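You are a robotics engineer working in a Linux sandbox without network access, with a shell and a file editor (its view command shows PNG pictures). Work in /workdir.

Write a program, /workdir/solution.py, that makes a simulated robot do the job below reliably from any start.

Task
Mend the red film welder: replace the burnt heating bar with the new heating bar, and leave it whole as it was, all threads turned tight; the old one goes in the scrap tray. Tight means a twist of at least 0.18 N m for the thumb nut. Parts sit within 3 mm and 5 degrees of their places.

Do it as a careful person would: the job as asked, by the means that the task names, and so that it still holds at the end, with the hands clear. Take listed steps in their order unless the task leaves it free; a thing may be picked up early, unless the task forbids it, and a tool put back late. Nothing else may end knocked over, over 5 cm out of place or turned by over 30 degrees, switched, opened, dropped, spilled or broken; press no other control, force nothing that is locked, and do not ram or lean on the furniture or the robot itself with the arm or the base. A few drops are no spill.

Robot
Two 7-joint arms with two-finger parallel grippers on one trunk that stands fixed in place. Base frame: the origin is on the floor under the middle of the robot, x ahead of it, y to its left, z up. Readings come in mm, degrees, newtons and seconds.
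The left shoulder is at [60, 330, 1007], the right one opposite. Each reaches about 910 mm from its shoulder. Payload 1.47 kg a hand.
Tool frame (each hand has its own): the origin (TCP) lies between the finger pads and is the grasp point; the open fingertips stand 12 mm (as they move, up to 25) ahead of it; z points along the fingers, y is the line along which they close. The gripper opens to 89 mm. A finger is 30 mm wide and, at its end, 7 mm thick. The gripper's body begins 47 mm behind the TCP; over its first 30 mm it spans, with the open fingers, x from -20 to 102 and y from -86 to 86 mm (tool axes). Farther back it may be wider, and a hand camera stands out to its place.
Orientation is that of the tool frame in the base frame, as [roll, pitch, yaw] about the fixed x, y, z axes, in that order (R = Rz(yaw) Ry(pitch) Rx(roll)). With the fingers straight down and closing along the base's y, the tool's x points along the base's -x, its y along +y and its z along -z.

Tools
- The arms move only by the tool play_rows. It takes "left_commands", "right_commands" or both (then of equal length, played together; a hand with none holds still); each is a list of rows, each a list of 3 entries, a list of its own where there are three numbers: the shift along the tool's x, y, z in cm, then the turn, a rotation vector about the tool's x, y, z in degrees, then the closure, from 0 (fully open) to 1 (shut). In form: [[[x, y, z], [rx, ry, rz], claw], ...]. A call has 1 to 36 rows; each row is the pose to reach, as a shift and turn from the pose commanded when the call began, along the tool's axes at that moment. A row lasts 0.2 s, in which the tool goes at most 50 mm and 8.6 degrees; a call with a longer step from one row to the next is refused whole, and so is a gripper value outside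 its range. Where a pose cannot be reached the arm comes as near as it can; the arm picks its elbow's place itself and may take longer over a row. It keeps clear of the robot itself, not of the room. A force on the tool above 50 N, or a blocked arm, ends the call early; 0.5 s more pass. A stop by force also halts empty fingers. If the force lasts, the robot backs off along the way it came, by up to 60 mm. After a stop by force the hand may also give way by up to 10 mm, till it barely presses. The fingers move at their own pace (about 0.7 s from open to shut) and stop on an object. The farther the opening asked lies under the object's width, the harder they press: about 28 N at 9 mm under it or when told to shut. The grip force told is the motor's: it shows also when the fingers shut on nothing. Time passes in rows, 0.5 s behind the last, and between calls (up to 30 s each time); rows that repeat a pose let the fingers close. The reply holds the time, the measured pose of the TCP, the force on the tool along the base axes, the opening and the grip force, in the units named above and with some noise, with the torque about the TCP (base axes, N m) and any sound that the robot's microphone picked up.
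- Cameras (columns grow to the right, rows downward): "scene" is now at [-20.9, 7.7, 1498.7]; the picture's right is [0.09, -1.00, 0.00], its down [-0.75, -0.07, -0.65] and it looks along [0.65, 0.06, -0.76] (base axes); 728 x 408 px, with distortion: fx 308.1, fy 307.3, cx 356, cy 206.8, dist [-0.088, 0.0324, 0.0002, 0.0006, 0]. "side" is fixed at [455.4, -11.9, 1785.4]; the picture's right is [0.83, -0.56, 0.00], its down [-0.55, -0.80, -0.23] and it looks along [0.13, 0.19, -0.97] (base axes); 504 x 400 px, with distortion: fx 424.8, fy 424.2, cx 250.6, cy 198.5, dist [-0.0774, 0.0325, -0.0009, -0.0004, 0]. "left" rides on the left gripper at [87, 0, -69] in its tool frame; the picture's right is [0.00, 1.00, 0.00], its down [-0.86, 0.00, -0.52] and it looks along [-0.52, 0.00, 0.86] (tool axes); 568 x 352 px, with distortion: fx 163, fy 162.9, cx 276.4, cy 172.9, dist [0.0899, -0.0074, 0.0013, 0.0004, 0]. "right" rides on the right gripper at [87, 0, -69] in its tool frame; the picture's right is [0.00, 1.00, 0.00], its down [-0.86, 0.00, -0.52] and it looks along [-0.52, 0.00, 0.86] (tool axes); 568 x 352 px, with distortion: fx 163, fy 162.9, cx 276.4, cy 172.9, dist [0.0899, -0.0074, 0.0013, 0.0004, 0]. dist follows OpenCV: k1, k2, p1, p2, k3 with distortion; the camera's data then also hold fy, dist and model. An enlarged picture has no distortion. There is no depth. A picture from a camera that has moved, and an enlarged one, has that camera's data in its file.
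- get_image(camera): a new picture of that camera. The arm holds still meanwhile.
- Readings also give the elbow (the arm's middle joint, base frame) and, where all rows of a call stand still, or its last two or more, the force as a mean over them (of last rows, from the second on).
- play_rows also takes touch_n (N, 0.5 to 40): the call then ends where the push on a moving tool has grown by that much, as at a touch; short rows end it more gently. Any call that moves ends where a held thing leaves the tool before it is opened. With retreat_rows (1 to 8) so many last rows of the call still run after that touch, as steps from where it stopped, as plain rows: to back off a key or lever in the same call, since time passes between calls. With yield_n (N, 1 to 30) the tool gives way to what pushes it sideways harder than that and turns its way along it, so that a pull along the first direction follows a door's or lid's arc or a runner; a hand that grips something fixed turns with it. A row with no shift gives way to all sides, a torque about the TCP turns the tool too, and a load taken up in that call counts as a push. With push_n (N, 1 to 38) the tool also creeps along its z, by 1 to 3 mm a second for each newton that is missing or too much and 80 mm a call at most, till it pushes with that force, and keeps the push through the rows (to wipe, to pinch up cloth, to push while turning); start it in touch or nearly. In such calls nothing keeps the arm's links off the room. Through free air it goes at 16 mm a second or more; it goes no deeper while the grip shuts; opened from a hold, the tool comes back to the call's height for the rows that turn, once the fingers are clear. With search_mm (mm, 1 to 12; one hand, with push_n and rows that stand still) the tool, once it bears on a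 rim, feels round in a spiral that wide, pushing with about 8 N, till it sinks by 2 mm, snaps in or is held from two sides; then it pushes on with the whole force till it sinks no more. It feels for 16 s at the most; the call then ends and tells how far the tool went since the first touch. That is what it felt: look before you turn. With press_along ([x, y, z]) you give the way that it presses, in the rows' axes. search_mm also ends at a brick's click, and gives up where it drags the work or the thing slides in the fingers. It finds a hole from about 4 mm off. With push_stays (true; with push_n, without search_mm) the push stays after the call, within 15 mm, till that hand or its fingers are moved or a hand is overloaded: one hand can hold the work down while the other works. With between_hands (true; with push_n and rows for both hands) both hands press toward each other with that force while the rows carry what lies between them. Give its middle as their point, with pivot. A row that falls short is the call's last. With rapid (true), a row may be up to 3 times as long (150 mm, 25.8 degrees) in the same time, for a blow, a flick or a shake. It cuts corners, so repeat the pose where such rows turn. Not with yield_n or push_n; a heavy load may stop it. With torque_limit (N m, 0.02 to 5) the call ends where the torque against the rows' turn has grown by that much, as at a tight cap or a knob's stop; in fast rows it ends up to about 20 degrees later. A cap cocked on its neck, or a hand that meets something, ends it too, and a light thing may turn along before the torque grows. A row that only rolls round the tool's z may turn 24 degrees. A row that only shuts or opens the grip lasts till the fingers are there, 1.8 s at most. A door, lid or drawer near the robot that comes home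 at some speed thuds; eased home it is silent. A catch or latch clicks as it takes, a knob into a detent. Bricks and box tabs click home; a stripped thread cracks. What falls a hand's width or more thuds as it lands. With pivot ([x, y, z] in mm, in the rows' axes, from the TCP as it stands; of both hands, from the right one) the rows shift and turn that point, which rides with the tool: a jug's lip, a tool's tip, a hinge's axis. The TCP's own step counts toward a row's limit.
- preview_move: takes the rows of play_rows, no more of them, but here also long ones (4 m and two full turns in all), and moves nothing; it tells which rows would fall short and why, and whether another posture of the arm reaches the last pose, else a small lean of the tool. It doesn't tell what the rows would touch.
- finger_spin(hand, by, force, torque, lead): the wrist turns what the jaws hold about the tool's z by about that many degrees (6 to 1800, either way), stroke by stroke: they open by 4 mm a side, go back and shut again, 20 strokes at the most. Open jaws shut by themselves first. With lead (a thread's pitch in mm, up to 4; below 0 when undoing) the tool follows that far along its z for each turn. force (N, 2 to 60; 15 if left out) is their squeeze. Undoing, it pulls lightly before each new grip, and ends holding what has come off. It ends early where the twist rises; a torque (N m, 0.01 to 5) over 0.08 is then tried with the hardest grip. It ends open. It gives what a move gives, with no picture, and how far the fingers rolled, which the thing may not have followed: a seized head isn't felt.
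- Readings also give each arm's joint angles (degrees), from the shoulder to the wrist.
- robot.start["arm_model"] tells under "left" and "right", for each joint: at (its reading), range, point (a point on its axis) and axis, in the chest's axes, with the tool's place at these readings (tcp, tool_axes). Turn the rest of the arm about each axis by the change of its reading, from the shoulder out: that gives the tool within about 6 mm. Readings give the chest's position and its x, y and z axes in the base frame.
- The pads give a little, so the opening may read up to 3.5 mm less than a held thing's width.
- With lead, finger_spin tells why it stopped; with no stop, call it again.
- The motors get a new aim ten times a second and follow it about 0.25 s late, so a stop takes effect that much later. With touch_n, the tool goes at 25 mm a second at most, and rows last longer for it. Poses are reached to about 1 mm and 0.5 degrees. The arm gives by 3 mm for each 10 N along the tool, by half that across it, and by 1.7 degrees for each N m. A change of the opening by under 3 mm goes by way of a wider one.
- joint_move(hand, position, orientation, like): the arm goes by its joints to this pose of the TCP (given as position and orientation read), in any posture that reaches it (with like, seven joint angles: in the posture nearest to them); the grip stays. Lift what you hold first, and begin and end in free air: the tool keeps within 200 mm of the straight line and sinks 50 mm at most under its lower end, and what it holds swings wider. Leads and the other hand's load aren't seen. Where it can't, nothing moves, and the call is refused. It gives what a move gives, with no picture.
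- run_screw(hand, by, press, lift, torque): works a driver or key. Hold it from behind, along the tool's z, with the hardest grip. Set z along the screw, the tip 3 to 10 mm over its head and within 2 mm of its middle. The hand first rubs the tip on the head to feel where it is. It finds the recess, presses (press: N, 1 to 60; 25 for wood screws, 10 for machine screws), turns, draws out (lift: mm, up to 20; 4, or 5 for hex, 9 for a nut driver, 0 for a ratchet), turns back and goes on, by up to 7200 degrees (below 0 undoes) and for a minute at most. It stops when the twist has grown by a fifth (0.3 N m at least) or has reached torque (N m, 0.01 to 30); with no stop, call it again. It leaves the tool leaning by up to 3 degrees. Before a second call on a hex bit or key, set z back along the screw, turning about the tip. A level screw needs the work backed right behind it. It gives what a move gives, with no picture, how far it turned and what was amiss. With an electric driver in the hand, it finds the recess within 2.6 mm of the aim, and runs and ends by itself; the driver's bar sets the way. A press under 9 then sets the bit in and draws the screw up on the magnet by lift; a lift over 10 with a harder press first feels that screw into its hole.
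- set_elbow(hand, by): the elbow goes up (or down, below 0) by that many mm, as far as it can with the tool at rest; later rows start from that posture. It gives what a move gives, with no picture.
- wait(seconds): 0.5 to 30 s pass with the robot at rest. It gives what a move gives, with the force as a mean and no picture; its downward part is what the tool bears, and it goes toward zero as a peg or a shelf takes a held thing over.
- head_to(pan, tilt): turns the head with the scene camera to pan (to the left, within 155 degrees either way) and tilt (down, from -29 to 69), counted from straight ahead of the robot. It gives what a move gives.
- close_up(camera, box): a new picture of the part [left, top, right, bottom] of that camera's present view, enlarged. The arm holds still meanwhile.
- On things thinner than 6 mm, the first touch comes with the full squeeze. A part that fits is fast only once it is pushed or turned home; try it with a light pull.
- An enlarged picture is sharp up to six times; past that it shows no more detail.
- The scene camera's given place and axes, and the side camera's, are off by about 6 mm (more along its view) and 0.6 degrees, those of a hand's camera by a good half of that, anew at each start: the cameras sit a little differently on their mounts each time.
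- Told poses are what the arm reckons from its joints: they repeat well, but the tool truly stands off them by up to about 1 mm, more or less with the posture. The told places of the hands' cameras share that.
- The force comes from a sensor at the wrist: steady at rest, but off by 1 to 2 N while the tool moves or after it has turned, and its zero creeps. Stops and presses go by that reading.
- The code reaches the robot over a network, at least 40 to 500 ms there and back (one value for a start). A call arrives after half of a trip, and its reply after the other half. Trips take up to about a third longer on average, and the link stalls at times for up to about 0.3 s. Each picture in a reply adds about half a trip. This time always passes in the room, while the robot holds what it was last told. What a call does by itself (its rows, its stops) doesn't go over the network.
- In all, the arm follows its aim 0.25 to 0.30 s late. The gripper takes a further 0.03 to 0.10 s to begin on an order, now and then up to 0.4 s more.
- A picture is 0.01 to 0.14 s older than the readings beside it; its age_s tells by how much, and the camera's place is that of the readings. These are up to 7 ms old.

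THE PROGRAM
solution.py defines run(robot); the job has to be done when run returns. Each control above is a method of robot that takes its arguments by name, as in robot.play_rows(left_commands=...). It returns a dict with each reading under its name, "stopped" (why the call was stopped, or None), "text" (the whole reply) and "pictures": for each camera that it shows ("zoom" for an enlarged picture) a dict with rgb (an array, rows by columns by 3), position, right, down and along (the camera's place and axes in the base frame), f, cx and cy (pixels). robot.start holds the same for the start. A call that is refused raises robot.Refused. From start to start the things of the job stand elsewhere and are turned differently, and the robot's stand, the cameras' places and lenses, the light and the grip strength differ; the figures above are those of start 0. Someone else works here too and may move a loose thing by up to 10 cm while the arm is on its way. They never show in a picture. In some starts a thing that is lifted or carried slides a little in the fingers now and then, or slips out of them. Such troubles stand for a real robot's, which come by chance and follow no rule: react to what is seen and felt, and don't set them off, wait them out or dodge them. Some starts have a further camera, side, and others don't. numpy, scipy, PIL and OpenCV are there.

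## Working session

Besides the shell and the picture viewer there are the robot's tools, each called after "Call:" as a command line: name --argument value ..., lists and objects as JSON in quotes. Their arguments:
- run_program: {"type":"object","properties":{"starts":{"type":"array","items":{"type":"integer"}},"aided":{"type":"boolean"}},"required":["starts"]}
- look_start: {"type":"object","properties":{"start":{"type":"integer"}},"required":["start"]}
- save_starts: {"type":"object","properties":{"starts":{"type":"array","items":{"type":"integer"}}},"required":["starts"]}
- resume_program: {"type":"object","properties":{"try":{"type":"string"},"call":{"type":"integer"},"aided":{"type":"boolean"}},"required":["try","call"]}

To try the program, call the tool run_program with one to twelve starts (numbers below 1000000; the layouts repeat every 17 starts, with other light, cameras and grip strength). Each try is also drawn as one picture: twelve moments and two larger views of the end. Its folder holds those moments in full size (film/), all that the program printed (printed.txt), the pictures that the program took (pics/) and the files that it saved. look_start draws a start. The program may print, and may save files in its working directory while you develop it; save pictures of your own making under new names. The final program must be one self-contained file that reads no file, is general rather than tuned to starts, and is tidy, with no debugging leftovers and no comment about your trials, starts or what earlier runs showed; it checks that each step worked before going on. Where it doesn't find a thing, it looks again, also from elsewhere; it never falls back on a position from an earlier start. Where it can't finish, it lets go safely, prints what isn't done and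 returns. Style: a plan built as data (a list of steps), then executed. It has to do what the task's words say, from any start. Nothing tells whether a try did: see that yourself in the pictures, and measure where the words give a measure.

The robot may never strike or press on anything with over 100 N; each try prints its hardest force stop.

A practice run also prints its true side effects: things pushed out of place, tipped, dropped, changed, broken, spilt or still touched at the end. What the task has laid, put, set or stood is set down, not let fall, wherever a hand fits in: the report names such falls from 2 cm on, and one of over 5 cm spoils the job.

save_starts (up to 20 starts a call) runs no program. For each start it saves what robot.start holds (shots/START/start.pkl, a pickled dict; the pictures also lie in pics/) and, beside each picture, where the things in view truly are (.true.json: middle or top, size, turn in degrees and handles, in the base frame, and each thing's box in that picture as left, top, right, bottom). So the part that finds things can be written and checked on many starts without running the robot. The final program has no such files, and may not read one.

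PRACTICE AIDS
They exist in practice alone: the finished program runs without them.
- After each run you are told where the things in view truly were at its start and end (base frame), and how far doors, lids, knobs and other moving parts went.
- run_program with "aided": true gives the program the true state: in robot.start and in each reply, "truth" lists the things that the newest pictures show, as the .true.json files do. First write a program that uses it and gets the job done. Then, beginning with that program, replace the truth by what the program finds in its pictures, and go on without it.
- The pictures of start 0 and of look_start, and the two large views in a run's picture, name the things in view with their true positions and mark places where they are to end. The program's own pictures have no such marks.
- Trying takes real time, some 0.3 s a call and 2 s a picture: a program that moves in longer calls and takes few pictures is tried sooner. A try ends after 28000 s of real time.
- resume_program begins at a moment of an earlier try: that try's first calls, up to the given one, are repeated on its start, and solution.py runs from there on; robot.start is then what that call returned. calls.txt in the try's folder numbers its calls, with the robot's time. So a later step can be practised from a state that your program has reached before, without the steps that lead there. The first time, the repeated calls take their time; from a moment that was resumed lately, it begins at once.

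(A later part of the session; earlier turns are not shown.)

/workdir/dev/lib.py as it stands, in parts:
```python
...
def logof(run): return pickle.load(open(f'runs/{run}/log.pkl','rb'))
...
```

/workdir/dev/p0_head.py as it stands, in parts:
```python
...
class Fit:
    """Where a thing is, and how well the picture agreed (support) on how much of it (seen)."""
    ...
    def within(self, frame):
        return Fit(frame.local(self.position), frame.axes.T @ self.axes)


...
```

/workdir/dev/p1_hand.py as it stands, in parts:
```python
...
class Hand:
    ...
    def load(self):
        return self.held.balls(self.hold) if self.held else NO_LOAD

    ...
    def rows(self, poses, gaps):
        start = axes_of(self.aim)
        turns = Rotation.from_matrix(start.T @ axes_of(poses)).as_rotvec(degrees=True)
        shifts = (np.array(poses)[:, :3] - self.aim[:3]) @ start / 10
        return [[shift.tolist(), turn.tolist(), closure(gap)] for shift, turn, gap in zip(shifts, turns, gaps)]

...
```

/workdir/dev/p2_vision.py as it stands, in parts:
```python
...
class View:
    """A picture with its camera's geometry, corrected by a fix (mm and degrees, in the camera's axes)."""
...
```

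```bash
cd /workdir; cat /tmp/hook.py; cut -c1-220 runs/015_start0/trace.txt | head -70; cat dev/lib.py; cat py
```

```text
def wiggle(job, hand, size, twist):
    centre = raised(hand.aim, -1.0)
    poses = [centre + size * min(1, turn / 135) * np.append(unit(turn), [twist * math.sin(math.radians(1.5 * turn)), 0, 0]) for turn in range(45, 721, 45)]
    hand.play(poses + [centre])
def HOOK(job):
    bench, part = job.bench, job.bench.new_bar
    hand = job.fetch(part, lambda: bench.seat_options(part))
    seated = lambda: bench.choose(hand, part, hand.hold, bench.seat_options(part))[1]
    for trial, (off, how) in enumerate([((0,0,0),'w'),((1.2,0,0),'w'),((0,1.5,0),'w'),((0,0,0.8),'w'),((2.2,0,0),'w'),((-1.2,0,0),'s'),((-2.2,0,0.3),'s')]):
        say('TRIAL', off, how)
        if trial in (0, 3, 5):
            job.locate_welder(hand, bench.nuts, raised(seated(), 27 + 18))
            job.measure_held(hand)
        pose = seated() + [off[0], off[1], 0, off[2], 0, 0]
        job.go(hand, raised(pose, 43)); job.shift(hand, raised(pose, 30), step=6, rest=1)
        say('target', pose)
        if trial < 2:
            for k in range(3): hand.read(job.robot.wait(seconds=0.5)); say('  wait', hand.pose - pose)
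            for k in range(5):
                e = (pose - hand.pose) * [1, 1, 0, 1, 0, 0]; hand.move(hand.aim + 0.6 * e, rest=1); a = hand.pose - pose
                hand.read(job.robot.wait(seconds=0.5)); say('  corr', 0.6 * e, a, hand.pose - pose)
        for size in (1.2, 1.8, 2.4, 2.4):
            job.feel(hand, at_height(hand.aim, pose[2] - 3), 1.2, 2.5)
            say('RESULT', hand.pose - seated())
            if hand.pose[2] < pose[2] + 2.5: break
            if how == 'w': wiggle(job, hand, size, 0.35)
            else:
                hand.play([hand.aim] * 2, push_n=4.0, search_mm=3.0); hand.aim = hand.pose.copy(); say(hand.reply['text'][-420:])
        job.measure_held(hand); say('HOLD', brief(hand.hold))
        job.shift(hand, at_height(hand.aim, pose[2] + 43), step=5)
    0.0 > fetch [new heating bar, .]
    0.0   < plan_fetch [new heating bar, [left, right], [left, right], [[Fit([615.19  35.49 792.  ] y-89.7 t0.0 s0.00/0.00), 0.00], [Fit([615.19  35.49 792.  ] y90.3 t0.0 s0.00/0.00), 150.00]]] -> Carry(19 right hold Fit
    0.0   > pick [right, new heating bar, Fit([ 0.   0.  17.8] y180.0 t0.0 s0.00/0.00)]
    0.0     > calibrate [right, new heating bar]
    0.0       > refind_part [right, new heating bar]
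    0.0         > look_from_above [right, [[ 691.18 -174.03  756.67]]]
  345.5           c134 l n13  [298.3, 479.2, 1059.0] [-179.9, 0.0, -89.9] g30.0/0 F [0.1, 0.3, 0.1] T [-0.04, 0.0, 0.0]  
  345.5           truth red film welder [615.0, 63.0, 785.0] -90.0 0
  345.5           truth new heating bar [691.0, -177.0, 754.0] -90.0 0
  345.5           truth bar cover [709.0, 412.0, 744.0] -59.0 0
  345.5           truth thumb nut [524.0, 29.0, 747.0] -119.0 0
  345.5           truth thumb nut [703.0, 91.0, 747.0] 61.0 0
  345.5           truth burnt heating bar [554.0, 366.0, 748.0] 89.0 0
  345.5           truth film welder arm [615.0, 251.0, 962.0] None None
  345.5           truth scrap tray [556.0, 368.0, 752.0] -90.0 0
  348.0           c135 r n8  [627.1, -187.9, 945.5] [179.6, 0.0, 14.2] g88.8/0 F [-3.5, -0.2, -1.6] T [0.13, -0.48, -0.05]  
  348.0           truth welder repair board [661.0, 108.0, 740.0] -90.0 0
  348.0         < look_from_above  -> . 
  348.0         #0 search_part [., new heating bar, [ 691.18 -174.03  756.67], 150, 756.67] -> [Fit([ 691.27 -175.39  757.03] y90.6 t0.0 s0.66/1.00), Fit([ 691.97 -175.39  757.17] y90.1 t0.0 s0.64/1.00), Fit([ 582.03 -13
  353.8       c137 r n8  [692.6, -270.3, 812.6] [180.0, 0.3, 115.7] g70.0/0 F [-1.9, -0.6, -0.6] T [0.13, -0.27, -0.04]  
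  353.8       #1 find [., ., Fit([ 692.19 -270.39  756.67] y-89.4 t0.0 s0.00/0.00), 20] -> Fit([ 689.7  -270.58  755.77] y-89.8 t0.0 s0.99/1.00) 
  353.8       camera [ 0.02  0.01 -0.   -0.    0.   -0.  ] Fit([ 689.18 -175.01  756.67] y-89.8 t0.0 s0.00/0.00) [0.]
  356.4       c139 r n5  [679.7, -364.5, 822.2] [180.0, 0.3, 65.5] g70.0/0 F [-3.1, -0.4, -0.9] T [0.12, -0.44, -0.05]  
  356.4       #2 find [., ., Fit([ 689.47 -270.01  756.67] y-89.8 t0.0 s0.00/0.00), 20] -> Fit([ 690.44 -269.76  756.08] y-89.9 t0.0 s0.99/1.00) 
  356.4       camera [ 0.37  0.94  0.34 -0.04  0.03 -0.03] Fit([ 689.9  -175.94  756.67] y-89.7 t0.0 s0.00/0.00) [0. 0.]
  358.9       c141 r n5  [690.9, -269.8, 811.5] [179.9, -0.1, 5.4] g70.0/0 F [-3.7, -0.6, -1.7] T [0.17, -0.52, -0.06]  
  358.9       #3 find [., ., Fit([ 690.4  -270.94  756.67] y-89.7 t0.0 s0.00/0.00), 20] -> Fit([ 690.79 -271.33  756.97] y-89.9 t0.0 s0.98/1.00) 
  358.9       camera [ 0.33  1.08  0.62 -0.07 -0.01  0.07] Fit([ 689.85 -176.21  756.67] y-89.7 t0.0 s0.00/0.00) [0.   0.01 0.01]
  361.2       c143 r n3  [637.0, -346.2, 877.5] [180.0, -0.2, 5.4] g70.0/0 F [-3.7, -0.7, -1.4] T [0.18, -0.53, -0.06]  
  361.2       #4 find [., ., Fit([ 690.34 -271.21  756.67] y-89.7 t0.0 s0.00/0.00), 20] -> Fit([ 689.91 -271.3   755.65] y-89.9 t0.0 s0.99/1.00) 
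  361.2       camera [ 0.94  1.71  0.7   0.17 -0.26  0.01] Fit([ 689.82 -176.19  756.67] y-89.7 t0.0 s0.00/0.00) [0.03 0.04 0.04 0.04]
  364.0       c145 r n5  [681.4, -172.7, 831.3] [-180.0, 0.0, -54.6] g70.0/0 F [-2.9, -0.8, -0.8] T [0.19, -0.41, -0.06]  
  364.0       #5 find [., ., Fit([ 690.3  -271.19  756.67] y-89.7 t0.0 s0.00/0.00), 20] -> Fit([ 690.39 -271.48  756.11] y-90.0 t0.0 s0.99/1.00) 
  364.0       camera [ 1.1   1.89  0.85  0.23 -0.31  0.05] Fit([ 689.85 -176.27  756.67] y-89.7 t0.0 s0.00/0.00) [0.02 0.03 0.08 0.05 0.05]
  366.8       c147 r n5  [691.0, -270.9, 812.2] [-179.8, -0.2, -104.7] g70.0/0 F [-2.4, -0.4, 0.2] T [0.11, -0.33, -0.03]  
  366.8       #6 find [., ., Fit([ 690.34 -271.27  756.67] y-89.7 t0.0 s0.00/0.00), 8] -> Fit([ 690.41 -270.98  756.14] y-90.0 t0.0 s0.98/1.00) 
  366.8       #7 find [., ., Fit([689.36 -81.27 756.67] y90.3 t0.0 s0.00/0.00), 8] -> Fit([690.5  -79.45 755.74] y90.2 t0.0 s0.97/1.00) 
  366.8       camera [ 1.07  1.88  0.83  0.22 -0.3   0.05] Fit([ 690.34 -176.27  756.67] y-90.0 t0.0 s0.00/0.00) [0.02 0.04 0.09 0.05 0.05 0.01 0.  ]
  366.8   < pick  -> False cpu 4.5
  366.8   < plan_fetch [new heating bar, [left, right], [left, right], [[Fit([615.19  35.49 792.  ] y-89.7 t0.0 s0.00/0.00), 0.00], [Fit([615.19  35.49 792.  ] y90.3 t0.0 s0.00/0.00), 150.00]]] -> Carry(4 right hold Fit(
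  366.8   > pick [right, new heating bar, Fit([ 0.   0.  17.8] y180.0 t0.0 s0.00/0.00)]
  366.8     > locate_part [right, new heating bar, [ 690.34 -176.27  814.47   90.      0.      0.  ], 60.00]
  372.5       c150 r n14  [690.4, -176.1, 814.3] [179.9, 0.3, 90.3] g60.1/0 F [-2.5, -0.5, -0.8] T [0.13, -0.34, -0.04]  
  372.5       > measure [right, new heating bar, Fit([ 690.34 -176.27  756.67] y-90.0 t0.0 s0.00/0.00), 12, [15.  15.   0.3  0.   0.  10. ]]
  372.5         #8 find [., ., Fit([ 690.33 -271.27  756.67] y-90.0 t0.0 s0.00/0.00), 12] -> Fit([ 690.19 -272.04  756.1 ] y-90.1 t0.0 s0.99/1.00) 
  372.5         #9 find [., ., Fit([690.34 -81.27 756.67] y90.0 t0.0 s0.00/0.00), 12] -> Fit([690.24 -81.33 756.61] y90.1 t0.0 s0.96/1.00) 
  372.5       sightings [Fit([ 690.22 -176.32  756.63] y-90.0 t0.0 s0.00/0.00), 0.02]
  372.5       < measure  -> Fit([ 690.23 -176.34  756.58] y-90.0 t0.0 s0.97/0.83) 
  372.5     < locate_part  -> True 
  372.5     > take [right, new heating bar, [ 690.23 -176.34  774.38   89.98    0.      0.  ], 34]
  375.3       c153 r n2  [690.4, -176.2, 814.2] [179.9, 0.3, 90.2] g34.0/0 F [-2.6, -0.5, -0.7] T [0.12, -0.36, -0.04]  
  377.8       c154 r n8 {'touch_n': 6.0} [689.8, -176.5, 773.9] [179.9, 0.3, 90.2] g34.0/0 F [0.2, -0.3, 0.2] T [0.04, 0.04, 0.0]  
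  379.2       c155 r n2  [689.7, -176.6, 774.1] [179.9, 0.3, 90.1] g18.2/28 F [0.21, -0.07, 0.29] T [0.02, 0.03, -0.01]  
  379.2           truth new heating bar [690.0, -178.0, 754.0] -90.0 0
  379.2     > lift [right, new heating bar, Fit([ 0.   0.  17.8] y180.0 t0.0 s0.00/0.00)]
  381.7       c156 r n8  [690.4, -176.0, 806.9] [179.8, 0.3, 90.2] g18.2/28 F [0.1, 0.0, -0.6] T [0.01, 0.01, -0.01]  
  381.7           truth new heating bar [690.0, -177.0, 787.0] -90.0 0
  382.8       c157 r n1  [689.8, -176.3, 814.2] [179.9, 0.3, 90.2] g18.2/28 F [0.1, 0.1, -0.4] T [-0.01, 0.02, 0.0]  
  382.8           truth new heating bar [690.0, -177.0, 794.0] -90.0 0
  382.8   < pick  -> True 
  382.8 < fetch  -> right cpu 5.8
  382.8 TRIAL (0, 0, 0) w
  382.8 > locate_welder [right, [thumb nut at the hinge, outer thumb nut], [615.19  35.49 854.8   90.28  -0.     0.  ]]
  385.5   c158 r n9  [634.0, 36.3, 878.9] [179.9, 0.1, 135.5] g18.2/28 F [1.0, 0.5, 0.5] T [-0.1, 0.15, 0.01]  
  385.5           truth new heating bar [634.0, 36.0, 859.0] -45.0 0
  385.5           truth film welder leaflet [990.0, 191.0, 863.0] -84.0 0
  385.5           truth new heating bar [635.0, 35.0, 859.0] -45.0 0
  385.5   #10 find [., ., Fit([614.73 130.49 811.  ] y90.3 t0.0 s0.00/0.00), 5] -> Fit([614.29 129.59 809.58] y90.0 t0.0 s0.86/1.00) 
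  385.5           truth new heating bar [635.0, 35.0, 858.0] -45.0 0
  385.5   #11 find [., ., Fit([615.65 -59.51 811.  ] y-89.7 t0.0 s0.00/0.00), 5] -> Fit([614.76 -61.28 809.03] y-89.7 t0.0 s0.86/1.00) 
import sys;sys.path.insert(0,'.')
from dev.util import *
import json,time
def load(*parts):
    g=sys._getframe(1).f_globals
    for p in parts: exec(compile(open(f'dev/{p}.py').read(),f'dev/{p}.py','exec'),g)
def truth_of(s):
    T={}
    for f in glob.glob(f'shots/{s%17}/pics/*.true.json')+glob.glob(f'shots/{s%17+17}/pics/*.true.json'):
        for t in json.load(open(f))['things']:
            if 'centre' in t: T[t['name']]=t
    return T
def unpack(d):
    import builtins
    g=sys._getframe(1).f_globals
    p=dict(d['p']);p['rgb']=cv2.imdecode(d['png'],1);v=g['View'](p);v.free=cv2.imdecode(d['free'],0);v.position=d['position'];v.axes=d['axes'];v.dbg=d['hand'];return v
def logof(run): return pickle.load(open(f'runs/{run}/log.pkl','rb'))
def drawn(v,outline=None,fits=(),crop=None,scale=1,mask=True):
    im=v.rgb.copy()
    if mask: im[v.free==0]=im[v.free==0]*0.6+np.array([0,0,60])
    im=cv2.resize(im,None,fx=scale,fy=scale,interpolation=cv2.INTER_CUBIC)
    for f,c in zip(fits,[(0,255,0),(255,0,255),(0,255,255),(255,255,0)]*3):
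        for p in (v.project(f.place(outline.points))+0.5)*scale-0.5:
            if abs(p).max()<5000: cv2.circle(im,(int(round(p[0])),int(round(p[1]))),1,c,-1)
    if crop:
        c=((v.project(fits[0].position)+0.5)*scale).astype(int);r=int(crop*v.scale_at(fits[0].position)*scale)
        im=np.pad(im,((2*r,2*r),(2*r,2*r),(0,0)))[max(0,c[1]+r):c[1]+3*r,max(0,c[0]+r):c[0]+3*r]
    return im
#!/bin/sh
cd /workdir; exec python3 - "$@"
```

```bash
cd /workdir; sed -n 70,130p runs/015_start0/trace.txt | grep -v truth | cut -c1-200; ./py <<'E'
from dev.lib import *
load('p0_head','p2_vision','p1_hand','p3_parts')
np.set_printoptions(precision=3,suppress=True,linewidth=200)
L=logof('015_start0')
for i in range(8,16):
    d=L[i][2][1]
    p=d['p']
    print(i,{k:p[k] for k in ('position','right','down','along','f','cx','cy')}, d['hand'][1], p.get('age_s'))
E
```

```text
  385.5   #11 find [., ., Fit([615.65 -59.51 811.  ] y-89.7 t0.0 s0.00/0.00), 5] -> Fit([614.76 -61.28 809.03] y-89.7 t0.0 s0.86/1.00) 
  385.5       sightings [Fit([614.2   34.73  -0.  ] y-89.9 t0.0 s0.00/0.00), 0.78]
  385.5 > measure_held [right]
  385.5   > measure [right, new heating bar, Fit([632.96  35.85 860.92] y-44.6 t0.1 s0.00/0.00), 6, [8.  0.5 1.  0.  3.  0.5]]
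  385.5     #12 find [., ., Fit([700.55 -30.91 861.06] y-44.6 t0.1 s0.00/0.00), 6] -> Fit([701.86 -30.93 860.15] y-44.7 t0.1 s0.94/1.00) 
  385.5     #13 find [., ., Fit([565.37 102.6  860.79] y135.4 t0.1 s0.00/0.00), 6] -> Fit([566.43 103.34 861.  ] y135.3 t0.1 s0.97/1.00) 
  385.5       sightings [Fit([633.85  36.38 860.86] y-44.7 t0.2 s0.00/0.00), 0.09]
  385.5   < measure  -> Fit([633.91  36.44 860.76] y-44.8 t0.2 s0.96/0.80) 
  385.5 < measure_held  -> True 
  390.6 c163 r n7  [612.3, 35.1, 851.5] [179.9, 0.4, 90.5] g18.2/28 F [0.3, 0.0, 0.0] T [0.01, 0.05, 0.0]  
  392.3 c164 r n4  [612.3, 34.9, 838.4] [180.0, 0.5, 90.5] g18.2/28 F [0.4, 0.0, -0.5] T [0.0, 0.05, 0.0]  
  392.3 target [613.11  35.05 809.97  90.26  -0.25  -0.  ]
  393.7   wait [-0.71  0.05 28.83  0.24 -0.25 -0.1 ]
  395.1   wait [-0.81  0.05 28.73  0.24 -0.25 -0.1 ]
  396.4   wait [-0.81  0.05 28.73  0.24 -0.25 -0.1 ]
  397.7 c168 r n2  [612.4, 35.1, 838.7] [179.9, 0.5, 90.5] g18.2/28 F [0.2, 0.3, -0.4] T [-0.05, 0.04, 0.0]  
  399.0   corr [ 0.49 -0.03 -0.   -0.15  0.    0.  ] [-0.71  0.05 28.73  0.24 -0.25 -0.1 ] [-0.81  0.05 28.73  0.24 -0.25 -0.1 ]
  400.3 c170 r n2  [613.3, 35.1, 839.4] [179.9, 0.5, 90.0] g18.2/28 F [0.3, 0.5, -0.5] T [-0.08, 0.05, 0.0]  
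  401.7   corr [ 0.49 -0.03 -0.   -0.15  0.    0.  ] [ 0.19  0.05 29.43 -0.26 -0.25 -0.1 ] [ 0.19  0.05 29.23 -0.26 -0.25 -0.1 ]
  402.9 c172 r n2  [613.3, 35.1, 839.2] [179.9, 0.5, 90.0] g18.2/28 F [0.3, 0.2, -0.4] T [-0.02, 0.05, 0.0]  
  404.3   corr [-0.11 -0.03 -0.    0.15  0.    0.  ] [ 0.19  0.05 29.23 -0.26 -0.25 -0.1 ] [ 0.19  0.05 29.23 -0.26 -0.25 -0.1 ]
  405.6 c174 r n2  [613.2, 35.1, 839.0] [179.9, 0.5, 90.5] g18.2/27 F [0.1, 0.0, -0.6] T [-0.01, 0.02, 0.0]  
  406.9   corr [-0.11 -0.03 -0.    0.15  0.    0.  ] [ 0.09  0.05 29.03  0.24 -0.25 -0.1 ] [ 0.19  0.05 29.03  0.24 -0.25 -0.1 ]
  408.2 c176 r n2  [613.3, 35.1, 839.0] [179.9, 0.5, 90.5] g18.2/28 F [0.4, 0.3, -0.6] T [-0.05, 0.07, -0.01]  
  409.6   corr [-0.11 -0.03 -0.   -0.15  0.    0.  ] [ 0.19  0.05 29.03  0.24 -0.25 -0.1 ] [ 0.09  0.05 29.03  0.24 -0.25 -0.1 ]
  411.7 c178 r n28 {'touch_n': 2.5} [613.9, 35.4, 835.3] [179.9, 0.3, 90.5] g18.2/28 F [-0.4, -0.6, 0.9] T [0.15, -0.03, 0.01] STOP stopped in row 6 (right hand): the force on the tool changed by as m
  411.7 RESULT [ 0.79  0.35 25.33  0.24 -0.05 -0.1 ]
  416.0 c179 r n17  [614.0, 35.4, 834.5] [179.5, 0.6, 90.0] g18.2/28 F [2.6, 0.8, 0.0] T [-0.07, -0.07, -0.07]  
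  417.5 c180 r n23 {'touch_n': 2.5} [613.8, 35.2, 834.2] [179.7, 0.8, 89.8] g18.2/28 F [1.6, 0.4, -0.2] T [-0.15, -0.02, -0.19] STOP stopped in row 3 (right hand): the force on the tool changed by as 
  417.5 RESULT [ 0.69  0.15 24.23 -0.46 -0.55 -0.3 ]
  421.8 c181 r n17  [614.4, 35.4, 833.5] [179.6, 0.3, 90.1] g18.2/28 F [3.0, 0.2, -1.1] T [0.06, -0.09, 0.05]  
  424.8 c182 r n22 {'touch_n': 2.5} [614.0, 35.3, 824.3] [179.6, 0.3, 90.1] g18.2/28 F [3.9, 0.3, 0.0] T [0.05, -0.02, 0.01] STOP stopped in row 10 (right hand): the force on the tool changed by as mu
  424.8 RESULT [ 0.89  0.25 14.33 -0.16 -0.05 -0.4 ]
  429.0 c183 r n17  [614.5, 34.0, 823.5] [179.7, 0.7, 90.2] g18.2/28 F [3.4, -0.1, 1.1] T [-0.21, -0.05, 0.01]  
  430.6 c184 r n14 {'touch_n': 2.5} [614.4, 33.9, 823.5] [179.5, 0.7, 90.2] g18.2/28 F [3.7, 1.1, -0.8] T [-0.12, -0.14, 0.02] STOP stopped in row 4 (right hand): the force on the tool changed by as m
  430.6 RESULT [ 1.29 -1.15 13.53 -0.06 -0.45 -0.5 ]
  434.9 c185 r n17  [614.4, 34.9, 822.9] [179.7, 0.2, 90.2] g18.2/28 F [2.3, -0.3, -1.1] T [0.06, -0.09, 0.03]  
  434.9 > measure_held [right]
  434.9   > measure [right, new heating bar, Fit([615.58  34.59 804.94] y-89.9 t0.3 s0.00/0.00), 6, [8.  0.5 1.  0.  3.  0.5]]
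  434.9     #14 find [., ., Fit([615.73 -60.41 804.85] y-89.9 t0.3 s0.00/0.00), 6] -> Fit([613.58 -60.53 805.35] y-89.9 t0.3 s0.95/1.00) 
  434.9     #15 find [., ., Fit([615.42 129.59 805.03] y90.1 t0.3 s0.00/0.00), 6] -> Fit([613.28 129.94 806.01] y90.1 t0.3 s0.96/1.00) 
  434.9       sightings [Fit([613.59  35.11 805.05] y-89.9 t0.5 s0.00/0.00), 0.16]
  434.9   < measure  -> Fit([613.43  34.83 805.85] y-89.9 t0.4 s0.95/0.81) 
  434.9 < measure_held  -> True 
  434.9 HOLD Fit([-0.47  1.11 17.55] y-179.9 t0.5 s0.00/0.00)
  438.5 c188 r n7  [612.8, 34.7, 853.3] [179.9, 0.3, 90.2] g18.2/28 F [-0.5, -0.2, -0.6] T [0.02, -0.08, 0.0]  
  438.5 TRIAL (1.2, 0, 0) w
  439.8 c189 r n2  [613.1, 36.5, 852.6] [-179.6, 0.3, 90.2] g18.2/28 F [-0.5, 0.0, -0.7] T [0.0, -0.08, 0.0]  
8 {'position': array([689.2, -87.9, 883.1]), 'right': array([1.   , 0.003, 0.   ]), 'down': array([ 0.003, -0.854,  0.521]), 'along': array([ 0.002, -0.521, -0.854]), 'f': 997.8, 'cx': 292.4, 'cy': -251.2} [ 688.365 -175.524  814.316   90.142   -0.342    0.003] 0.027
9 {'position': array([689.2, -88. , 883. ]), 'right': array([1.   , 0.003, 0.   ]), 'down': array([ 0.002, -0.854,  0.521]), 'along': array([ 0.002, -0.521, -0.854]), 'f': 518.2, 'cx': 277.9, 'cy': 521.2} [ 688.322 -175.63   814.231   90.119   -0.35     0.012] 0.041
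10 {'position': array([571.6,  98.1, 948. ]), 'right': array([0.702, 0.712, 0.   ]), 'down': array([ 0.61 , -0.601,  0.517]), 'along': array([ 0.368, -0.363, -0.856]), 'f': 749.1, 'cx': 22.1, 'cy': 586.7} [632.984  35.997 878.825 135.372  -0.085   0.022] 0.019
11 {'position': array([571.6,  98. , 947.9]), 'right': array([ 0.702,  0.712, -0.   ]), 'down': array([ 0.61 , -0.601,  0.517]), 'along': array([ 0.368, -0.363, -0.856]), 'f': 981.1, 'cx': 644.6, 'cy': -0.1} [632.949  35.872 878.725 135.355  -0.083   0.035] 0.022
12 {'position': array([571.6,  98. , 947.9]), 'right': array([ 0.702,  0.712, -0.   ]), 'down': array([ 0.61 , -0.601,  0.517]), 'along': array([ 0.368, -0.363, -0.856]), 'f': 1013.5, 'cx': 292.4, 'cy': -478.2} [632.959  35.872 878.725 135.356  -0.085   0.03 ] 0.032
13 {'position': array([571.6,  98. , 947.9]), 'right': array([ 0.702,  0.712, -0.   ]), 'down': array([ 0.61 , -0.601,  0.517]), 'along': array([ 0.368, -0.363, -0.856]), 'f': 535.6, 'cx': 292.9, 'cy': 539.3} [632.959  35.872 878.725 135.356  -0.085   0.033] 0.039
14 {'position': array([612.9, 123. , 892.2]), 'right': array([1.   , 0.004, 0.003]), 'down': array([ 0.002, -0.854,  0.521]), 'along': array([ 0.004, -0.521, -0.854]), 'f': 1012.7, 'cx': 286.5, 'cy': -474.8} [612.28   35.399 823.385  90.172  -0.324  -0.14 ] 0.04
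15 {'position': array([612.9, 123. , 892.2]), 'right': array([1.   , 0.004, 0.003]), 'down': array([ 0.002, -0.854,  0.521]), 'along': array([ 0.004, -0.521, -0.854]), 'f': 507.5, 'cx': 266.6, 'cy': 509.4} [612.276  35.392 823.395  90.167  -0.329  -0.142] 0.034
```

```bash
cd /workdir; ./py <<'E'
from dev.lib import *
load('p0_head','p2_vision','p1_hand','p3_parts')
np.set_printoptions(precision=2,suppress=True,linewidth=200)
for s in (0,1,2,3,9,17):
    st=pickle.load(open(f'shots/{s}/start.pkl','rb'))
    for n in ('left','right'):
        p=st['pictures'][n]
        ax=Rotation.from_euler('xyz',st[n+'_orientation'],degrees=True).as_matrix()
        e=Fit(np.array(p['position']),View(p).axes).within(Fit(np.array(st[n+'_position']),ax))
        print(s,n,e.position,e.axes.T.ravel().round(3), st[n+'_position'], st[n+'_orientation'],p['position'])
S=pickle.load(open('runs/014_start0/states.pkl','rb'))
for h in (2,3):
    print([v for k,v in S[6]['objects'][h][1] if k in('eye','name')], [v for k,v in S[6]['objects'][h][1] if k=='lens'][0][1][:3])
import glob
for r in ('014_start0','015_start0'):
  fs=sorted(glob.glob(f'runs/{r}/pics/*.json'));print(len(fs),fs[:6])
E
head -30 runs/014_start0/calls.txt | cut -c1-200
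```

```text
0 left [ 86.42   0.82 -68.75] [-0.    1.    0.   -0.86  0.   -0.52 -0.52 -0.    0.86] [492.2, 314.8, 1043.0] [179.9, -0.1, 180.0] [ 405.9  315.5 1111.9]
0 right [ 87.3    0.95 -69.3 ] [ 0.    1.   -0.   -0.86  0.   -0.52 -0.52  0.    0.86] [433.7, -161.7, 1031.1] [180.0, 0.0, 179.9] [ 346.4 -160.6 1100.4]
1 left [ 86.38  -0.52 -68.85] [-0.    1.   -0.   -0.85 -0.   -0.52 -0.52  0.    0.85] [433.0, 162.8, 1026.9] [-179.9, 0.1, 180.0] [ 346.5  162.4 1095.6]
1 right [ 85.38   0.23 -69.45] [-0.    1.   -0.   -0.86 -0.   -0.52 -0.52  0.    0.86] [428.1, -175.3, 1062.5] [-179.9, 0.1, 179.9] [ 342.6 -174.8 1131.8]
2 left [ 86.18  -0.5  -68.65] [-0.    1.   -0.   -0.86 -0.   -0.52 -0.52 -0.    0.86] [288.4, 659.2, 1037.7] [-180.0, 0.1, -180.0] [ 202.1  658.7 1106.2]
2 right [ 85.22  -0.25 -69.25] [-0.    1.   -0.   -0.86 -0.   -0.52 -0.52 -0.    0.86] [382.5, -82.2, 1087.3] [180.0, -0.1, 179.9] [ 297.4  -82.3 1156.7]
3 left [ 86.    0.3 -68.7] [-0.    1.    0.   -0.86 -0.   -0.52 -0.52 -0.    0.86] [383.0, 259.9, 1081.2] [-180.0, 0.0, -180.0] [ 297.   260.2 1149.9]
3 right [ 86.5    0.78 -69.3 ] [-0.    1.   -0.   -0.86 -0.   -0.52 -0.52  0.    0.86] [389.1, -41.4, 1059.0] [-179.9, 0.0, 180.0] [ 302.6  -40.5 1128.3]
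9 left [ 87.4   -0.25 -69.  ] [ 0.    1.   -0.   -0.86 -0.   -0.52 -0.52  0.    0.86] [461.0, -44.6, 975.3] [180.0, 0.0, -179.9] [ 373.6  -45.  1044.3]
9 right [ 86.9  -0.9 -69.3] [ 0.    1.   -0.   -0.86 -0.   -0.52 -0.52  0.    0.86] [373.7, -545.9, 1105.7] [-180.0, 0.0, -180.0] [ 286.8 -546.8 1175. ]
17 left [ 86.   -0.4 -68.9] [-0.    1.   -0.   -0.86 -0.   -0.52 -0.52 -0.    0.86] [417.1, 200.4, 1032.2] [180.0, 0.0, 180.0] [ 331.1  200.  1101.1]
17 right [ 85.92   0.25 -69.25] [-0.    1.   -0.   -0.85 -0.   -0.52 -0.52  0.    0.85] [471.8, -137.7, 1055.5] [-180.0, -0.1, 179.9] [ 386.  -137.3 1124.9]
['left', ('F', array([ 86.52,   1.02, -68.75]), array([[ 0.  , -0.86, -0.52],
       [ 1.  ,  0.  ,  0.  ],
       [ 0.  , -0.52,  0.86]]))] [('position', array([ 405.8,  315.7, 1111.9])), ('right', array([-0.,  1.,  0.])), ('down', array([ 0.86, -0.  ,  0.51]))]
['right', ('F', array([ 87.2 ,   1.05, -69.3 ]), array([[ 0.  , -0.86, -0.52],
       [ 1.  ,  0.  ,  0.  ],
       [-0.  , -0.52,  0.86]]))] [('position', array([ 346.5, -160.5, 1100.4])), ('right', array([0., 1., 0.])), ('down', array([ 0.86, -0.  ,  0.52]))]
75 ['runs/014_start0/pics/000_left.json', 'runs/014_start0/pics/000_right.json', 'runs/014_start0/pics/000_scene.json', 'runs/014_start0/pics/000_side.json', 'runs/014_start0/pics/001_left.json', 'runs/014_start0/pics/002_right.json']
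36 ['runs/015_start0/pics/171_right.json', 'runs/015_start0/pics/173_zoom.json', 'runs/015_start0/pics/175_zoom.json', 'runs/015_start0/pics/177_zoom.json', 'runs/015_start0/pics/179_zoom.json', 'runs/015_start0/pics/182_zoom.json']
1 0.3 s get_image
2 0.8 s get_image
3 3.9 s play_rows
4 6.7 s play_rows
5 7.0 s get_image
6 8.8 s close_up
7 10.2 s close_up
8 15.1 s close_up
9 16.8 s close_up
10 21.2 s play_rows
11 21.6 s get_image
12 24.4 s play_rows
13 24.8 s close_up
14 27.0 s play_rows
15 27.4 s close_up
16 29.6 s play_rows
17 30.0 s close_up
18 31.9 s play_rows
19 32.2 s close_up
20 34.6 s play_rows
21 35.0 s close_up
22 35.7 s close_up
23 37.7 s play_rows
24 38.1 s close_up
25 38.8 s close_up
26 47.8 s play_rows
27 48.2 s close_up
28 49.8 s play_rows
29 52.3 s play_rows
30 53.8 s play_rows
```

```bash
cd /workdir; ./py <<'E'
from dev.lib import *
load('p0_head','p2_vision','p1_hand','p3_parts')
import re
np.set_printoptions(precision=2,suppress=True,linewidth=200)
for run in ('014_start0','014_start9','014_start2','015_start0'):
    L=logof(run); last={}; rows={'left':[],'right':[]}
    for line in open(f'runs/{run}/trace.txt'):
        m=re.search(r' c\d+ ([lr]) n\d+ (\{.*\})? ?(\[[^\]]*\]) (\[[^\]]*\])',line)
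        if m: last[m[1]]=(eval(m[3]),eval(m[4])); fresh=True
        m=re.search(r'#(\d+) find ',line)
        if m:
            d=L[int(m[1])][2][1]; n=d['hand'][0]; pos,o=last[n[0]]
            R=Rotation.from_euler('xyz',o,degrees=True).as_matrix()
            rows[n].append((R,np.array(d['p']['position'])-pos,pos,o))
    for n,r in rows.items():
        if len(r)<6: continue
        A=np.vstack([np.hstack([R,np.eye(3)[:,:2]]) for R,*_ in r]); b=np.concatenate([x[1] for x in r])
        x=np.linalg.lstsq(A,b,rcond=None)[0]; x0=np.linalg.lstsq(A[:,:3],b,rcond=None)[0]
        print(run,n,len(r),x,'rms',(A@x-b).reshape(-1,3).std(0),'| no bias',x0,(A[:,:3]@x0-b).reshape(-1,3).std(0))
E
```

```text
014_start0 left 20 [ 86.67  -0.05 -68.79   0.34   0.81] rms [0.18 0.24 0.28] | no bias [ 86.54  -0.25 -68.79] [0.29 0.25 0.28]
014_start0 right 33 [ 86.7    0.12 -69.55  -0.63   1.08] rms [0.17 0.22 0.35] | no bias [ 86.93  -0.84 -69.56] [0.47 0.47 0.35]
014_start9 right 53 [ 86.76  -0.07 -69.38  -0.46  -0.9 ] rms [0.18 0.2  0.25] | no bias [ 86.36   0.6  -69.39] [0.37 0.43 0.25]
014_start2 left 40 [ 86.56   0.03 -68.86   0.4   -0.79] rms [0.21 0.26 0.38] | no bias [ 87.22  -0.04 -68.74] [0.27 0.47 0.39]
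015_start0 right 35 [ 86.64   0.1  -69.33  -0.64   1.14] rms [0.17 0.15 0.29] | no bias [ 87.54  -0.12 -69.33] [0.52 0.46 0.29]
```

```bash
cd /workdir; awk '/TRIAL \(-1.2/{on=1} on' runs/015_start0/trace.txt | grep -v "find \|measure\|sightings" | cut -c1-330 | head -50; cat dev/mock.py
```

```text
  579.5 TRIAL (-1.2, 0, 0) s
  579.5 > locate_welder [right, [thumb nut at the hinge, outer thumb nut], [613.17  34.84 854.42  90.18  -0.79   0.76]]
  581.8   c256 r n7  [633.3, 35.4, 879.5] [-179.3, 0.8, 135.2] g18.2/28 F [1.3, 0.5, -0.2] T [-0.09, 0.19, 0.02]  
  581.8           truth new heating bar [634.0, 35.0, 859.0] -45.0 1
  586.9 c261 r n7  [611.8, 35.1, 853.0] [-179.2, 0.3, 90.5] g18.2/28 F [0.1, 0.5, -0.9] T [-0.08, 0.01, 0.0]  
  586.9           truth new heating bar [611.0, 34.0, 833.0] -90.0 1
  588.5 c262 r n4  [611.5, 35.8, 839.7] [-179.2, 0.3, 90.6] g18.2/28 F [0.3, 0.3, -0.7] T [-0.05, 0.05, 0.0]  
  588.5           truth new heating bar [611.0, 35.0, 819.0] -89.0 1
  588.5 target [611.68  35.14 809.79  90.15  -0.59   0.76]
  590.8 c263 r n28 {'touch_n': 2.5} [611.8, 35.8, 835.4] [-179.2, 0.5, 90.6] g18.2/28 F [0.0, 0.0, 0.9] T [-0.09, -0.01, 0.01] STOP stopped in row 7 (right hand): the force on the tool changed by as muc 
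  590.8           truth new heating bar [611.0, 35.0, 815.0] -89.0 1
  590.8 RESULT [-1.08  0.66 25.61  0.45  0.09  0.04]
  598.0 c264 r n2 {'push_n': 4.0, 'search_mm': 3.0} [614.6, 34.5, 809.7] [-179.8, 0.0, 89.8] g18.2/28 F [0.22, 0.06, 1.82] T [0.03, -0.01, 0.01] STOP stopped in row 2 (right hand): it sank and bears again, or is held fro 
  598.0           truth new heating bar [614.0, 34.0, 789.0] -90.0 0
  598.0 4]
right_elbow: [265.0, -180.2, 1161.9]
right joints allow a turn about the tool's z of: [250.0, -130.0]
the right tool went since the first touch: [2.7, -1.4, -25.6]
chest position: [0.2, -0.1, 1007.0]
chest axes: [[1.0, 0.0, 0.0], [0.0, 1.0, 0.0], [0.0, 0.0, 1.0]]
head pan, tilt: [5.4, 49.2]
  599.5 c265 r n3 {'touch_n': 2.5} [614.6, 34.5, 809.7] [-179.8, 0.1, 89.8] g18.2/28 F [0.1, 0.1, 0.5] T [0.01, -0.02, 0.01] STOP stopped in row 3 (right hand): the force on the tool changed by as muc 
  599.5 RESULT [ 1.72 -0.64 -0.09 -0.35  0.49 -0.56]
  599.5 HOLD Fit([ 0.03  1.08 17.34] y180.0 t1.2 s0.00/0.00)
  603.6 c268 r n9  [614.4, 34.3, 852.9] [-179.7, 0.1, 89.8] g18.2/28 F [0.0, -0.1, -0.7] T [0.02, 0.0, 0.0]  
  603.6           truth new heating bar [614.0, 34.0, 833.0] -90.0 0
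  603.6 TRIAL (-2.2, 0, 0.3) s
  604.8 c269 r n2  [610.6, 34.7, 852.3] [-179.0, 0.9, 90.6] g18.2/28 F [-0.1, -0.7, -0.3] T [0.11, -0.01, 0.0]  
  604.8           truth new heating bar [610.0, 34.0, 832.0] -89.0 1
  606.5 c270 r n4  [610.6, 34.5, 839.1] [-179.0, 0.9, 90.6] g18.2/28 F [-0.1, -0.3, -0.4] T [0.04, -0.02, 0.0]  
  606.5           truth new heating bar [610.0, 33.0, 819.0] -89.0 1
  606.5 target [610.73  34.94 809.36  90.44  -0.77   0.94]
  608.7 c271 r n28 {'touch_n': 2.5} [611.5, 35.3, 835.4] [-179.0, 0.5, 90.6] g18.2/28 F [0.0, 0.4, 0.3] T [0.13, -0.02, -0.01] STOP stopped in row 7 (right hand): the force on the tool changed by as muc 
  608.7           truth new heating bar [611.0, 34.0, 815.0] -89.0 1
  608.7 RESULT [-1.43  0.36 26.04  0.46  0.27  0.06]
  616.0 c272 r n2 {'push_n': 4.0, 'search_mm': 3.0} [609.3, 34.0, 823.8] [-178.7, 0.9, 94.1] g18.2/28 F [0.55, -0.07, 2.56] T [0.08, 0.08, 0.0] STOP stopped in row 2 (right hand): it sank and bears again, or is held fro 
  616.0           truth new heating bar [609.0, 33.0, 804.0] -86.0 1
  616.0 ]
right_elbow: [264.1, -183.1, 1165.9]
right joints allow a turn about the tool's z of: [260.0, -130.0]
the right tool went since the first touch: [-1.9, -1.6, -11.5]
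chest position: [0.2, -0.1, 1007.0]
chest axes: [[1.0, 0.0, 0.0], [0.0, 1.0, 0.0], [0.0, 0.0, 1.0]]
head pan, tilt: [5.4, 49.2]
  617.5 c273 r n15 {'touch_n': 2.5} [609.6, 34.5, 823.7] [-178.7, 0.9, 94.1] g18.2/28 F [-0.2, 0.2, 0.6] T [-0.1, 0.01, -0.02] STOP stopped in row 3 (right hand): the force on the tool changed by as muc 
  617.5 RESULT [-3.33 -0.44 14.34  3.96 -0.13  0.36]
  622.4 c274 r n2 {'push_n': 4.0, 'search_mm': 3.0} [608.9, 34.9, 809.9] [-178.9, -0.2, 94.3] g18.2/28 F [-0.47, -0.08, 1.97] T [-0.08, 0.0, 0.01] STOP stopped in row 2 (right hand): it sank and bears again, or is held fro 
  622.4           truth new heating bar [608.0, 34.0, 790.0] -86.0 1
  622.4 0]
right_elbow: [266.0, -184.0, 1164.9]
"""Logic test without physics or pictures. usage: mock.py layout[:seed] ..."""
from dev.lib import *
load('p0_head','p1_hand','p2_vision','p3_parts','p4_bench','p5_job')
BOARDS={2:([690,135],-92),3:([690,90],-89),4:([770,-75],-89),11:([697,140],-89),16:([695,30],-90)}
TRAYS={2:([590,400],-92),9:([706,-370],-133),11:([625,190],-89)}
SET=[]
class World:
    def __init__(s,n,seed):
        T=truth_of(n);L=lambda k:level(T[k]['centre'],T[k]['yaw'])
        s.board=L('welder repair board') if 'welder repair board' in T else level(*BOARDS[n])
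        s.tray=L('scrap tray') if 'scrap tray' in T else level(*TRAYS[n])
        s.welder=L('bar cover');nb=L('new heating bar')
        if seed:
            r=np.random.default_rng(seed);G=level(s.board.position+r.uniform(-1,1,3)*[30,90,0],s.board.yaw+r.uniform(-8,8));B=s.board
            s.tray,s.welder,nb,s.board=[f.within(B).on(G) for f in (s.tray,s.welder,nb,B)]
        s.rails=level(nb.position-88*unit(nb.yaw+90),nb.yaw+90)
        b=Bench();s.parts={p.name:Fit(s.welder.place(p.seat),s.welder.axes) for p in b.parts};s.size={p.name:p.size for p in b.parts}
        s.parts[b.new_bar.name]=level(nb.position,nb.yaw,758);s.thread={b.inner_nut.name:0.0,b.outer_nut.name:0.0}
        SET.append((b.new_bar.name,s.parts[b.new_bar.name]));s.start=pickle.load(open(f'shots/{n}/start.pkl','rb'));s.t=0;s.Refused=Exception
        s.pose={h:np.array([*s.start[h+'_position'],-180*d,0,0.]) for h,d in (('left',1),('right',-1))};s.gap={'left':88.8,'right':88.8};s.held={}
        s.eye={h:Fit(np.array(s.start['pictures'][h]['position']),View(s.start['pictures'][h]).axes).within(frame_of(s.pose[h])) for h in s.pose}
    def reply(s,stopped=None):
        r={'stopped':stopped,'t':round(s.t,1),'text':'','head pan, tilt':[0,45]}
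        for h,d in (('left',1),('right',-1)):
            p=s.pose[h];r.update({h+'_position':p[:3].round(2).tolist(),h+'_orientation':Rotation.from_matrix(axes_of(p)).as_euler('xyz',degrees=True).round(2).tolist(),h+'_contact_force':[0,0,0],h+'_ft_torque':[0,0,0],h+'_finger_gap':s.gap[h],h+'_grip_force':0,
              h+'_joint angles':[0]*6+[d*(p[3]-bearing(p[:3]-[60,330*d,0]))]})
        return r
    def pic(s,c):
        p=dict(s.start['pictures'][c]);s.t+=0.4
        if c in s.pose: e=s.eye[c].on(frame_of(s.pose[c]));p.update(position=e.position,right=e.axes[:,0],down=e.axes[:,1],along=e.axes[:,2])
        return p
    def get_image(s,camera): return {**s.reply(),'pictures':{camera:s.pic(camera)}}
    def close_up(s,camera,box): return {'pictures':{'zoom':s.pic(camera)}}
    def wait(s,seconds): return s.reply()
    def floor(s,name,f):
        w=s.welder.local(f.position)
        if abs(w[1])<5 and abs(w[0])<110: return 806 if 'nut' in name else 792 if 'cover' in name else 784
        if TRAY.on(s.tray).distance(f.position*FLAT+UP*750)<0: return 744
        if RAILS[0].on(s.rails).distance(s.rails.place([0,-55,745])*0+f.position*FLAT+UP*745)<100 and abs(s.rails.local(f.position)[1])<45 and 'nut' not in name: return 750
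        return 740
    def play_rows(s,left_commands=None,right_commands=None,rapid=False,touch_n=None,torque_limit=None,**k):
        h='left' if left_commands else 'right';rows=left_commands or right_commands;F=frame_of(s.pose[h]);s.t+=0.9;assert len(rows)<=36
        for shift,turn,c in rows:
            f=F.moved(np.r_[np.array(shift)*10,turn]);old=s.pose[h];new=pose_from(f.position,f.axes,old[3]);s.t+=0.2
            d=f.within(frame_of(old));rv=Rotation.from_matrix(d.axes).as_rotvec(degrees=True)
            assert np.linalg.norm(d.position)<=(150 if rapid else 50) and np.linalg.norm(rv)<=(25.8 if rapid else 24 if np.linalg.norm(rv[:2])<0.1 else 8.6),(d.position,rv)
            if h in s.held:
                name,hold=s.held[h];g=hold.on(f)
                if name in s.thread:
                    a=s.thread[name]+new[3]-old[3]
                    if a<-5 and torque_limit: return s.reply('the torque grew')
                    s.thread[name]=a
                    if a>2150 and new[3]>old[3]: del s.thread[name];s.pose[h]=new;continue
                    s.parts[name]=level(s.parts[name].position,g.yaw,814+np.clip(a,0,2160)/360);new[2]=min(new[2],old[2]+0.1);s.pose[h]=new
                    s.held[h]=name,s.parts[name].within(frame_of(new))
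                else:
                    if touch_n and g.position[2]-s.size[name][2]<s.floor(name,g)-0.3 and new[2]<old[2]:
                        if s.floor(name,g)==806: s.thread[name]=2140.
                        return s.reply('changed by as much as was asked')
                    s.parts[name]=g
            s.pose[h]=new;want=89*(1-c)
            if abs(want-s.gap[h])>1 and not(h in s.held and want<s.gap[h]): s.t+=0.4
            if h in s.held and want>s.gap[h]: n=s.held.pop(h)[0];SET.append((n,s.parts[n]))
            if h not in s.held:
                s.gap[h]=want
                near=[(np.linalg.norm(p.place([np.clip(p.local(f.place([0,0,20]))[0],-60,60)*('nut' not in n),0,-4])-f.place([0,0,20])),n) for n,p in s.parts.items()]
                if want<5 and min(near)[0]<12: n=min(near)[1];s.held[h]=n,s.parts[n].within(f);s.gap[h]=s.size[n][1]-1
        return s.reply()
def good(f): return Fit(f.position.copy(),f.axes,0.9,1.0)
def find_welder(*a): return good(W.welder)
def find_tray(*a): return good(W.tray)
def find_board(*a): return good(W.board)
def find_rails(*a): return good(W.rails)
def search_part(v,part,*a): return [good(W.parts[part.name])]
def fit_outline(v,o,f,*a): return good(f)
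def mfind(self,view,guess,within):
    c=[Fit(W.welder.place([x,0,811]),np.eye(3)) for x in (-95,95)] if isinstance(self,Stud) else [h.on(W.parts[p.name]) for p in Bench().parts if p.mark is self for h in p.holes]
    f=min(c,key=lambda f:np.linalg.norm(f.position-guess.position));return good(f) if np.linalg.norm(f.position-guess.position)<within+3 else guess
Mark.find=mfind;Stud.find=mfind
load('p9_debug')
def packed(v): return None
for a in sys.argv[1:]:
    n,_,seed=a.partition(':');W=World(int(n),int(seed or 0));TEXT.clear();LOG.clear();t0=time.time();print('=====',a,end=' ')
    try: _run(Spy(W))
    except Exception: print(traceback.format_exc()[-1200:])
    open(f'/tmp/mock{n}.txt','w').write('\n'.join(TEXT))
    S=[l.split('-> [')[1].split(',')[:4] for l in TEXT if '< plan_strokes' in l]
    print('   t=%.0f cpu %.0f'%(W.t,time.time()-t0),'relays',sum('RELAY' in l for l in TEXT),'cal',sum('> calibrate' in l for l in TEXT),[(x[0][0],int(x[1]),round(float(x[3][:-1].split(']')[0])-float(x[2]))) for x in S[-2:]])
    im=np.full((330,560,3),255,np.uint8);P=lambda p:np.round(np.stack([280-p[...,1]*0.4,390-p[...,0]*0.4],-1)).astype(np.int32)
    def dr(box,col): cv2.polylines(im,[cv2.convexHull(P(box.corners()))],True,col,1)
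    dr(BOARD.on(W.board),(150,100,0));dr(TRAY.on(W.tray),(200,200,0))
    for b in (WELDER_BASE,WELDER_ARM): dr(b.on(W.welder),(255,0,0))
    for b in RAILS: dr(b.on(W.rails),(100,50,0))
    for y in (330,-330): cv2.circle(im,tuple(map(int,P(np.array([60,y])))),int(715*0.4),(0,160,0),1)
    for name,f in SET: dr(block(*W.size[name][:2],-1,0).on(f),(0,0,255) if 'cover' in name or 'nut' in name else (0,0,0) if 'burnt' in name else (255,0,255))
    SET.clear();cv2.putText(im,a,(5,20),0,0.6,(0,0,0));cv2.imwrite(f'/tmp/map_{a}.png',im[...,::-1])
```

```bash
cd /workdir; grep -n -B6 -A12 "left the tool" runs/013_start13/trace.txt | cut -c1-200 | head -50; grep -l "left the tool" runs/*/trace.txt; cat runs/014_start0/printed.txt | tail -5; ls runs/014_start0
```

```text
118-  166.2           truth thumb nut [723.0, 91.0, 813.0] 24.0 0
119-  166.2     > holds_fast [left]
120-  167.9       c58 l n4  [723.3, 92.4, 835.0] [179.6, 0.1, 99.0] g26.9/28 F [0.36, 0.39, -0.32] T [-0.05, 0.08, 0.0]  
121-  167.9           truth thumb nut [723.0, 91.0, 815.0] 24.0 0
122-  167.9     < holds_fast  -> False 
123-  167.9     > lift [left, outer thumb nut, Fit([-0.   0.  12.8] y15.0 t0.0 s0.00/0.00)]
124:  170.2       c59 l n8  [723.2, 93.0, 859.6] [179.7, 0.1, 99.0] g0.0/21 F [0.2, 0.6, -0.1] T [-0.09, 0.05, 0.01] STOP stopped in row 8 (left hand): the held thing left the tool; the comman 
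125-  170.2           truth thumb nut [723.0, 91.0, 813.0] 24.0 0
126-  170.2     ! lift the outer thumb nut slipped out of the fingers
127-  170.2   ! unscrew the outer thumb nut slipped out of the fingers
128-  170.2 ! take_off_nut the outer thumb nut slipped out of the fingers
129-  170.2 > recover []
130-  172.0   c60 l n2  [723.3, 92.7, 859.8] [179.7, 0.1, 99.0] g36.7/0 F [0.2, 0.62, -0.26] T [-0.07, 0.04, 0.0]  
131-  173.0   c61 l n1  [723.0, 92.7, 866.4] [179.6, 0.1, 99.0] g36.7/0 F [0.2, 0.4, -0.4] T [-0.06, 0.03, 0.0]  
132-  173.0 > take_off_nut [outer thumb nut]
133-  173.0   > lay_aside [outer thumb nut]
134-  173.0     > fetch [outer thumb nut, .]
135-  173.0       > refind_part [left, outer thumb nut]
136-  173.0         > look_from_above [left, [723.27  92.99 754.  ]]
runs/013_start13/trace.txt
fit the new heating bar: the studs cannot be made out
fit the new heating bar: the studs cannot be made out
fit the new heating bar: the studs cannot be made out
Not done: fit the new heating bar; fit the bar cover; screw on the thumb nut at the hinge; screw on the outer thumb nut; take the hands clear
t=443
calls.txt
film
film.png
log.pkl
pics
printed.txt
solution.py
states.pkl
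trace.txt
```

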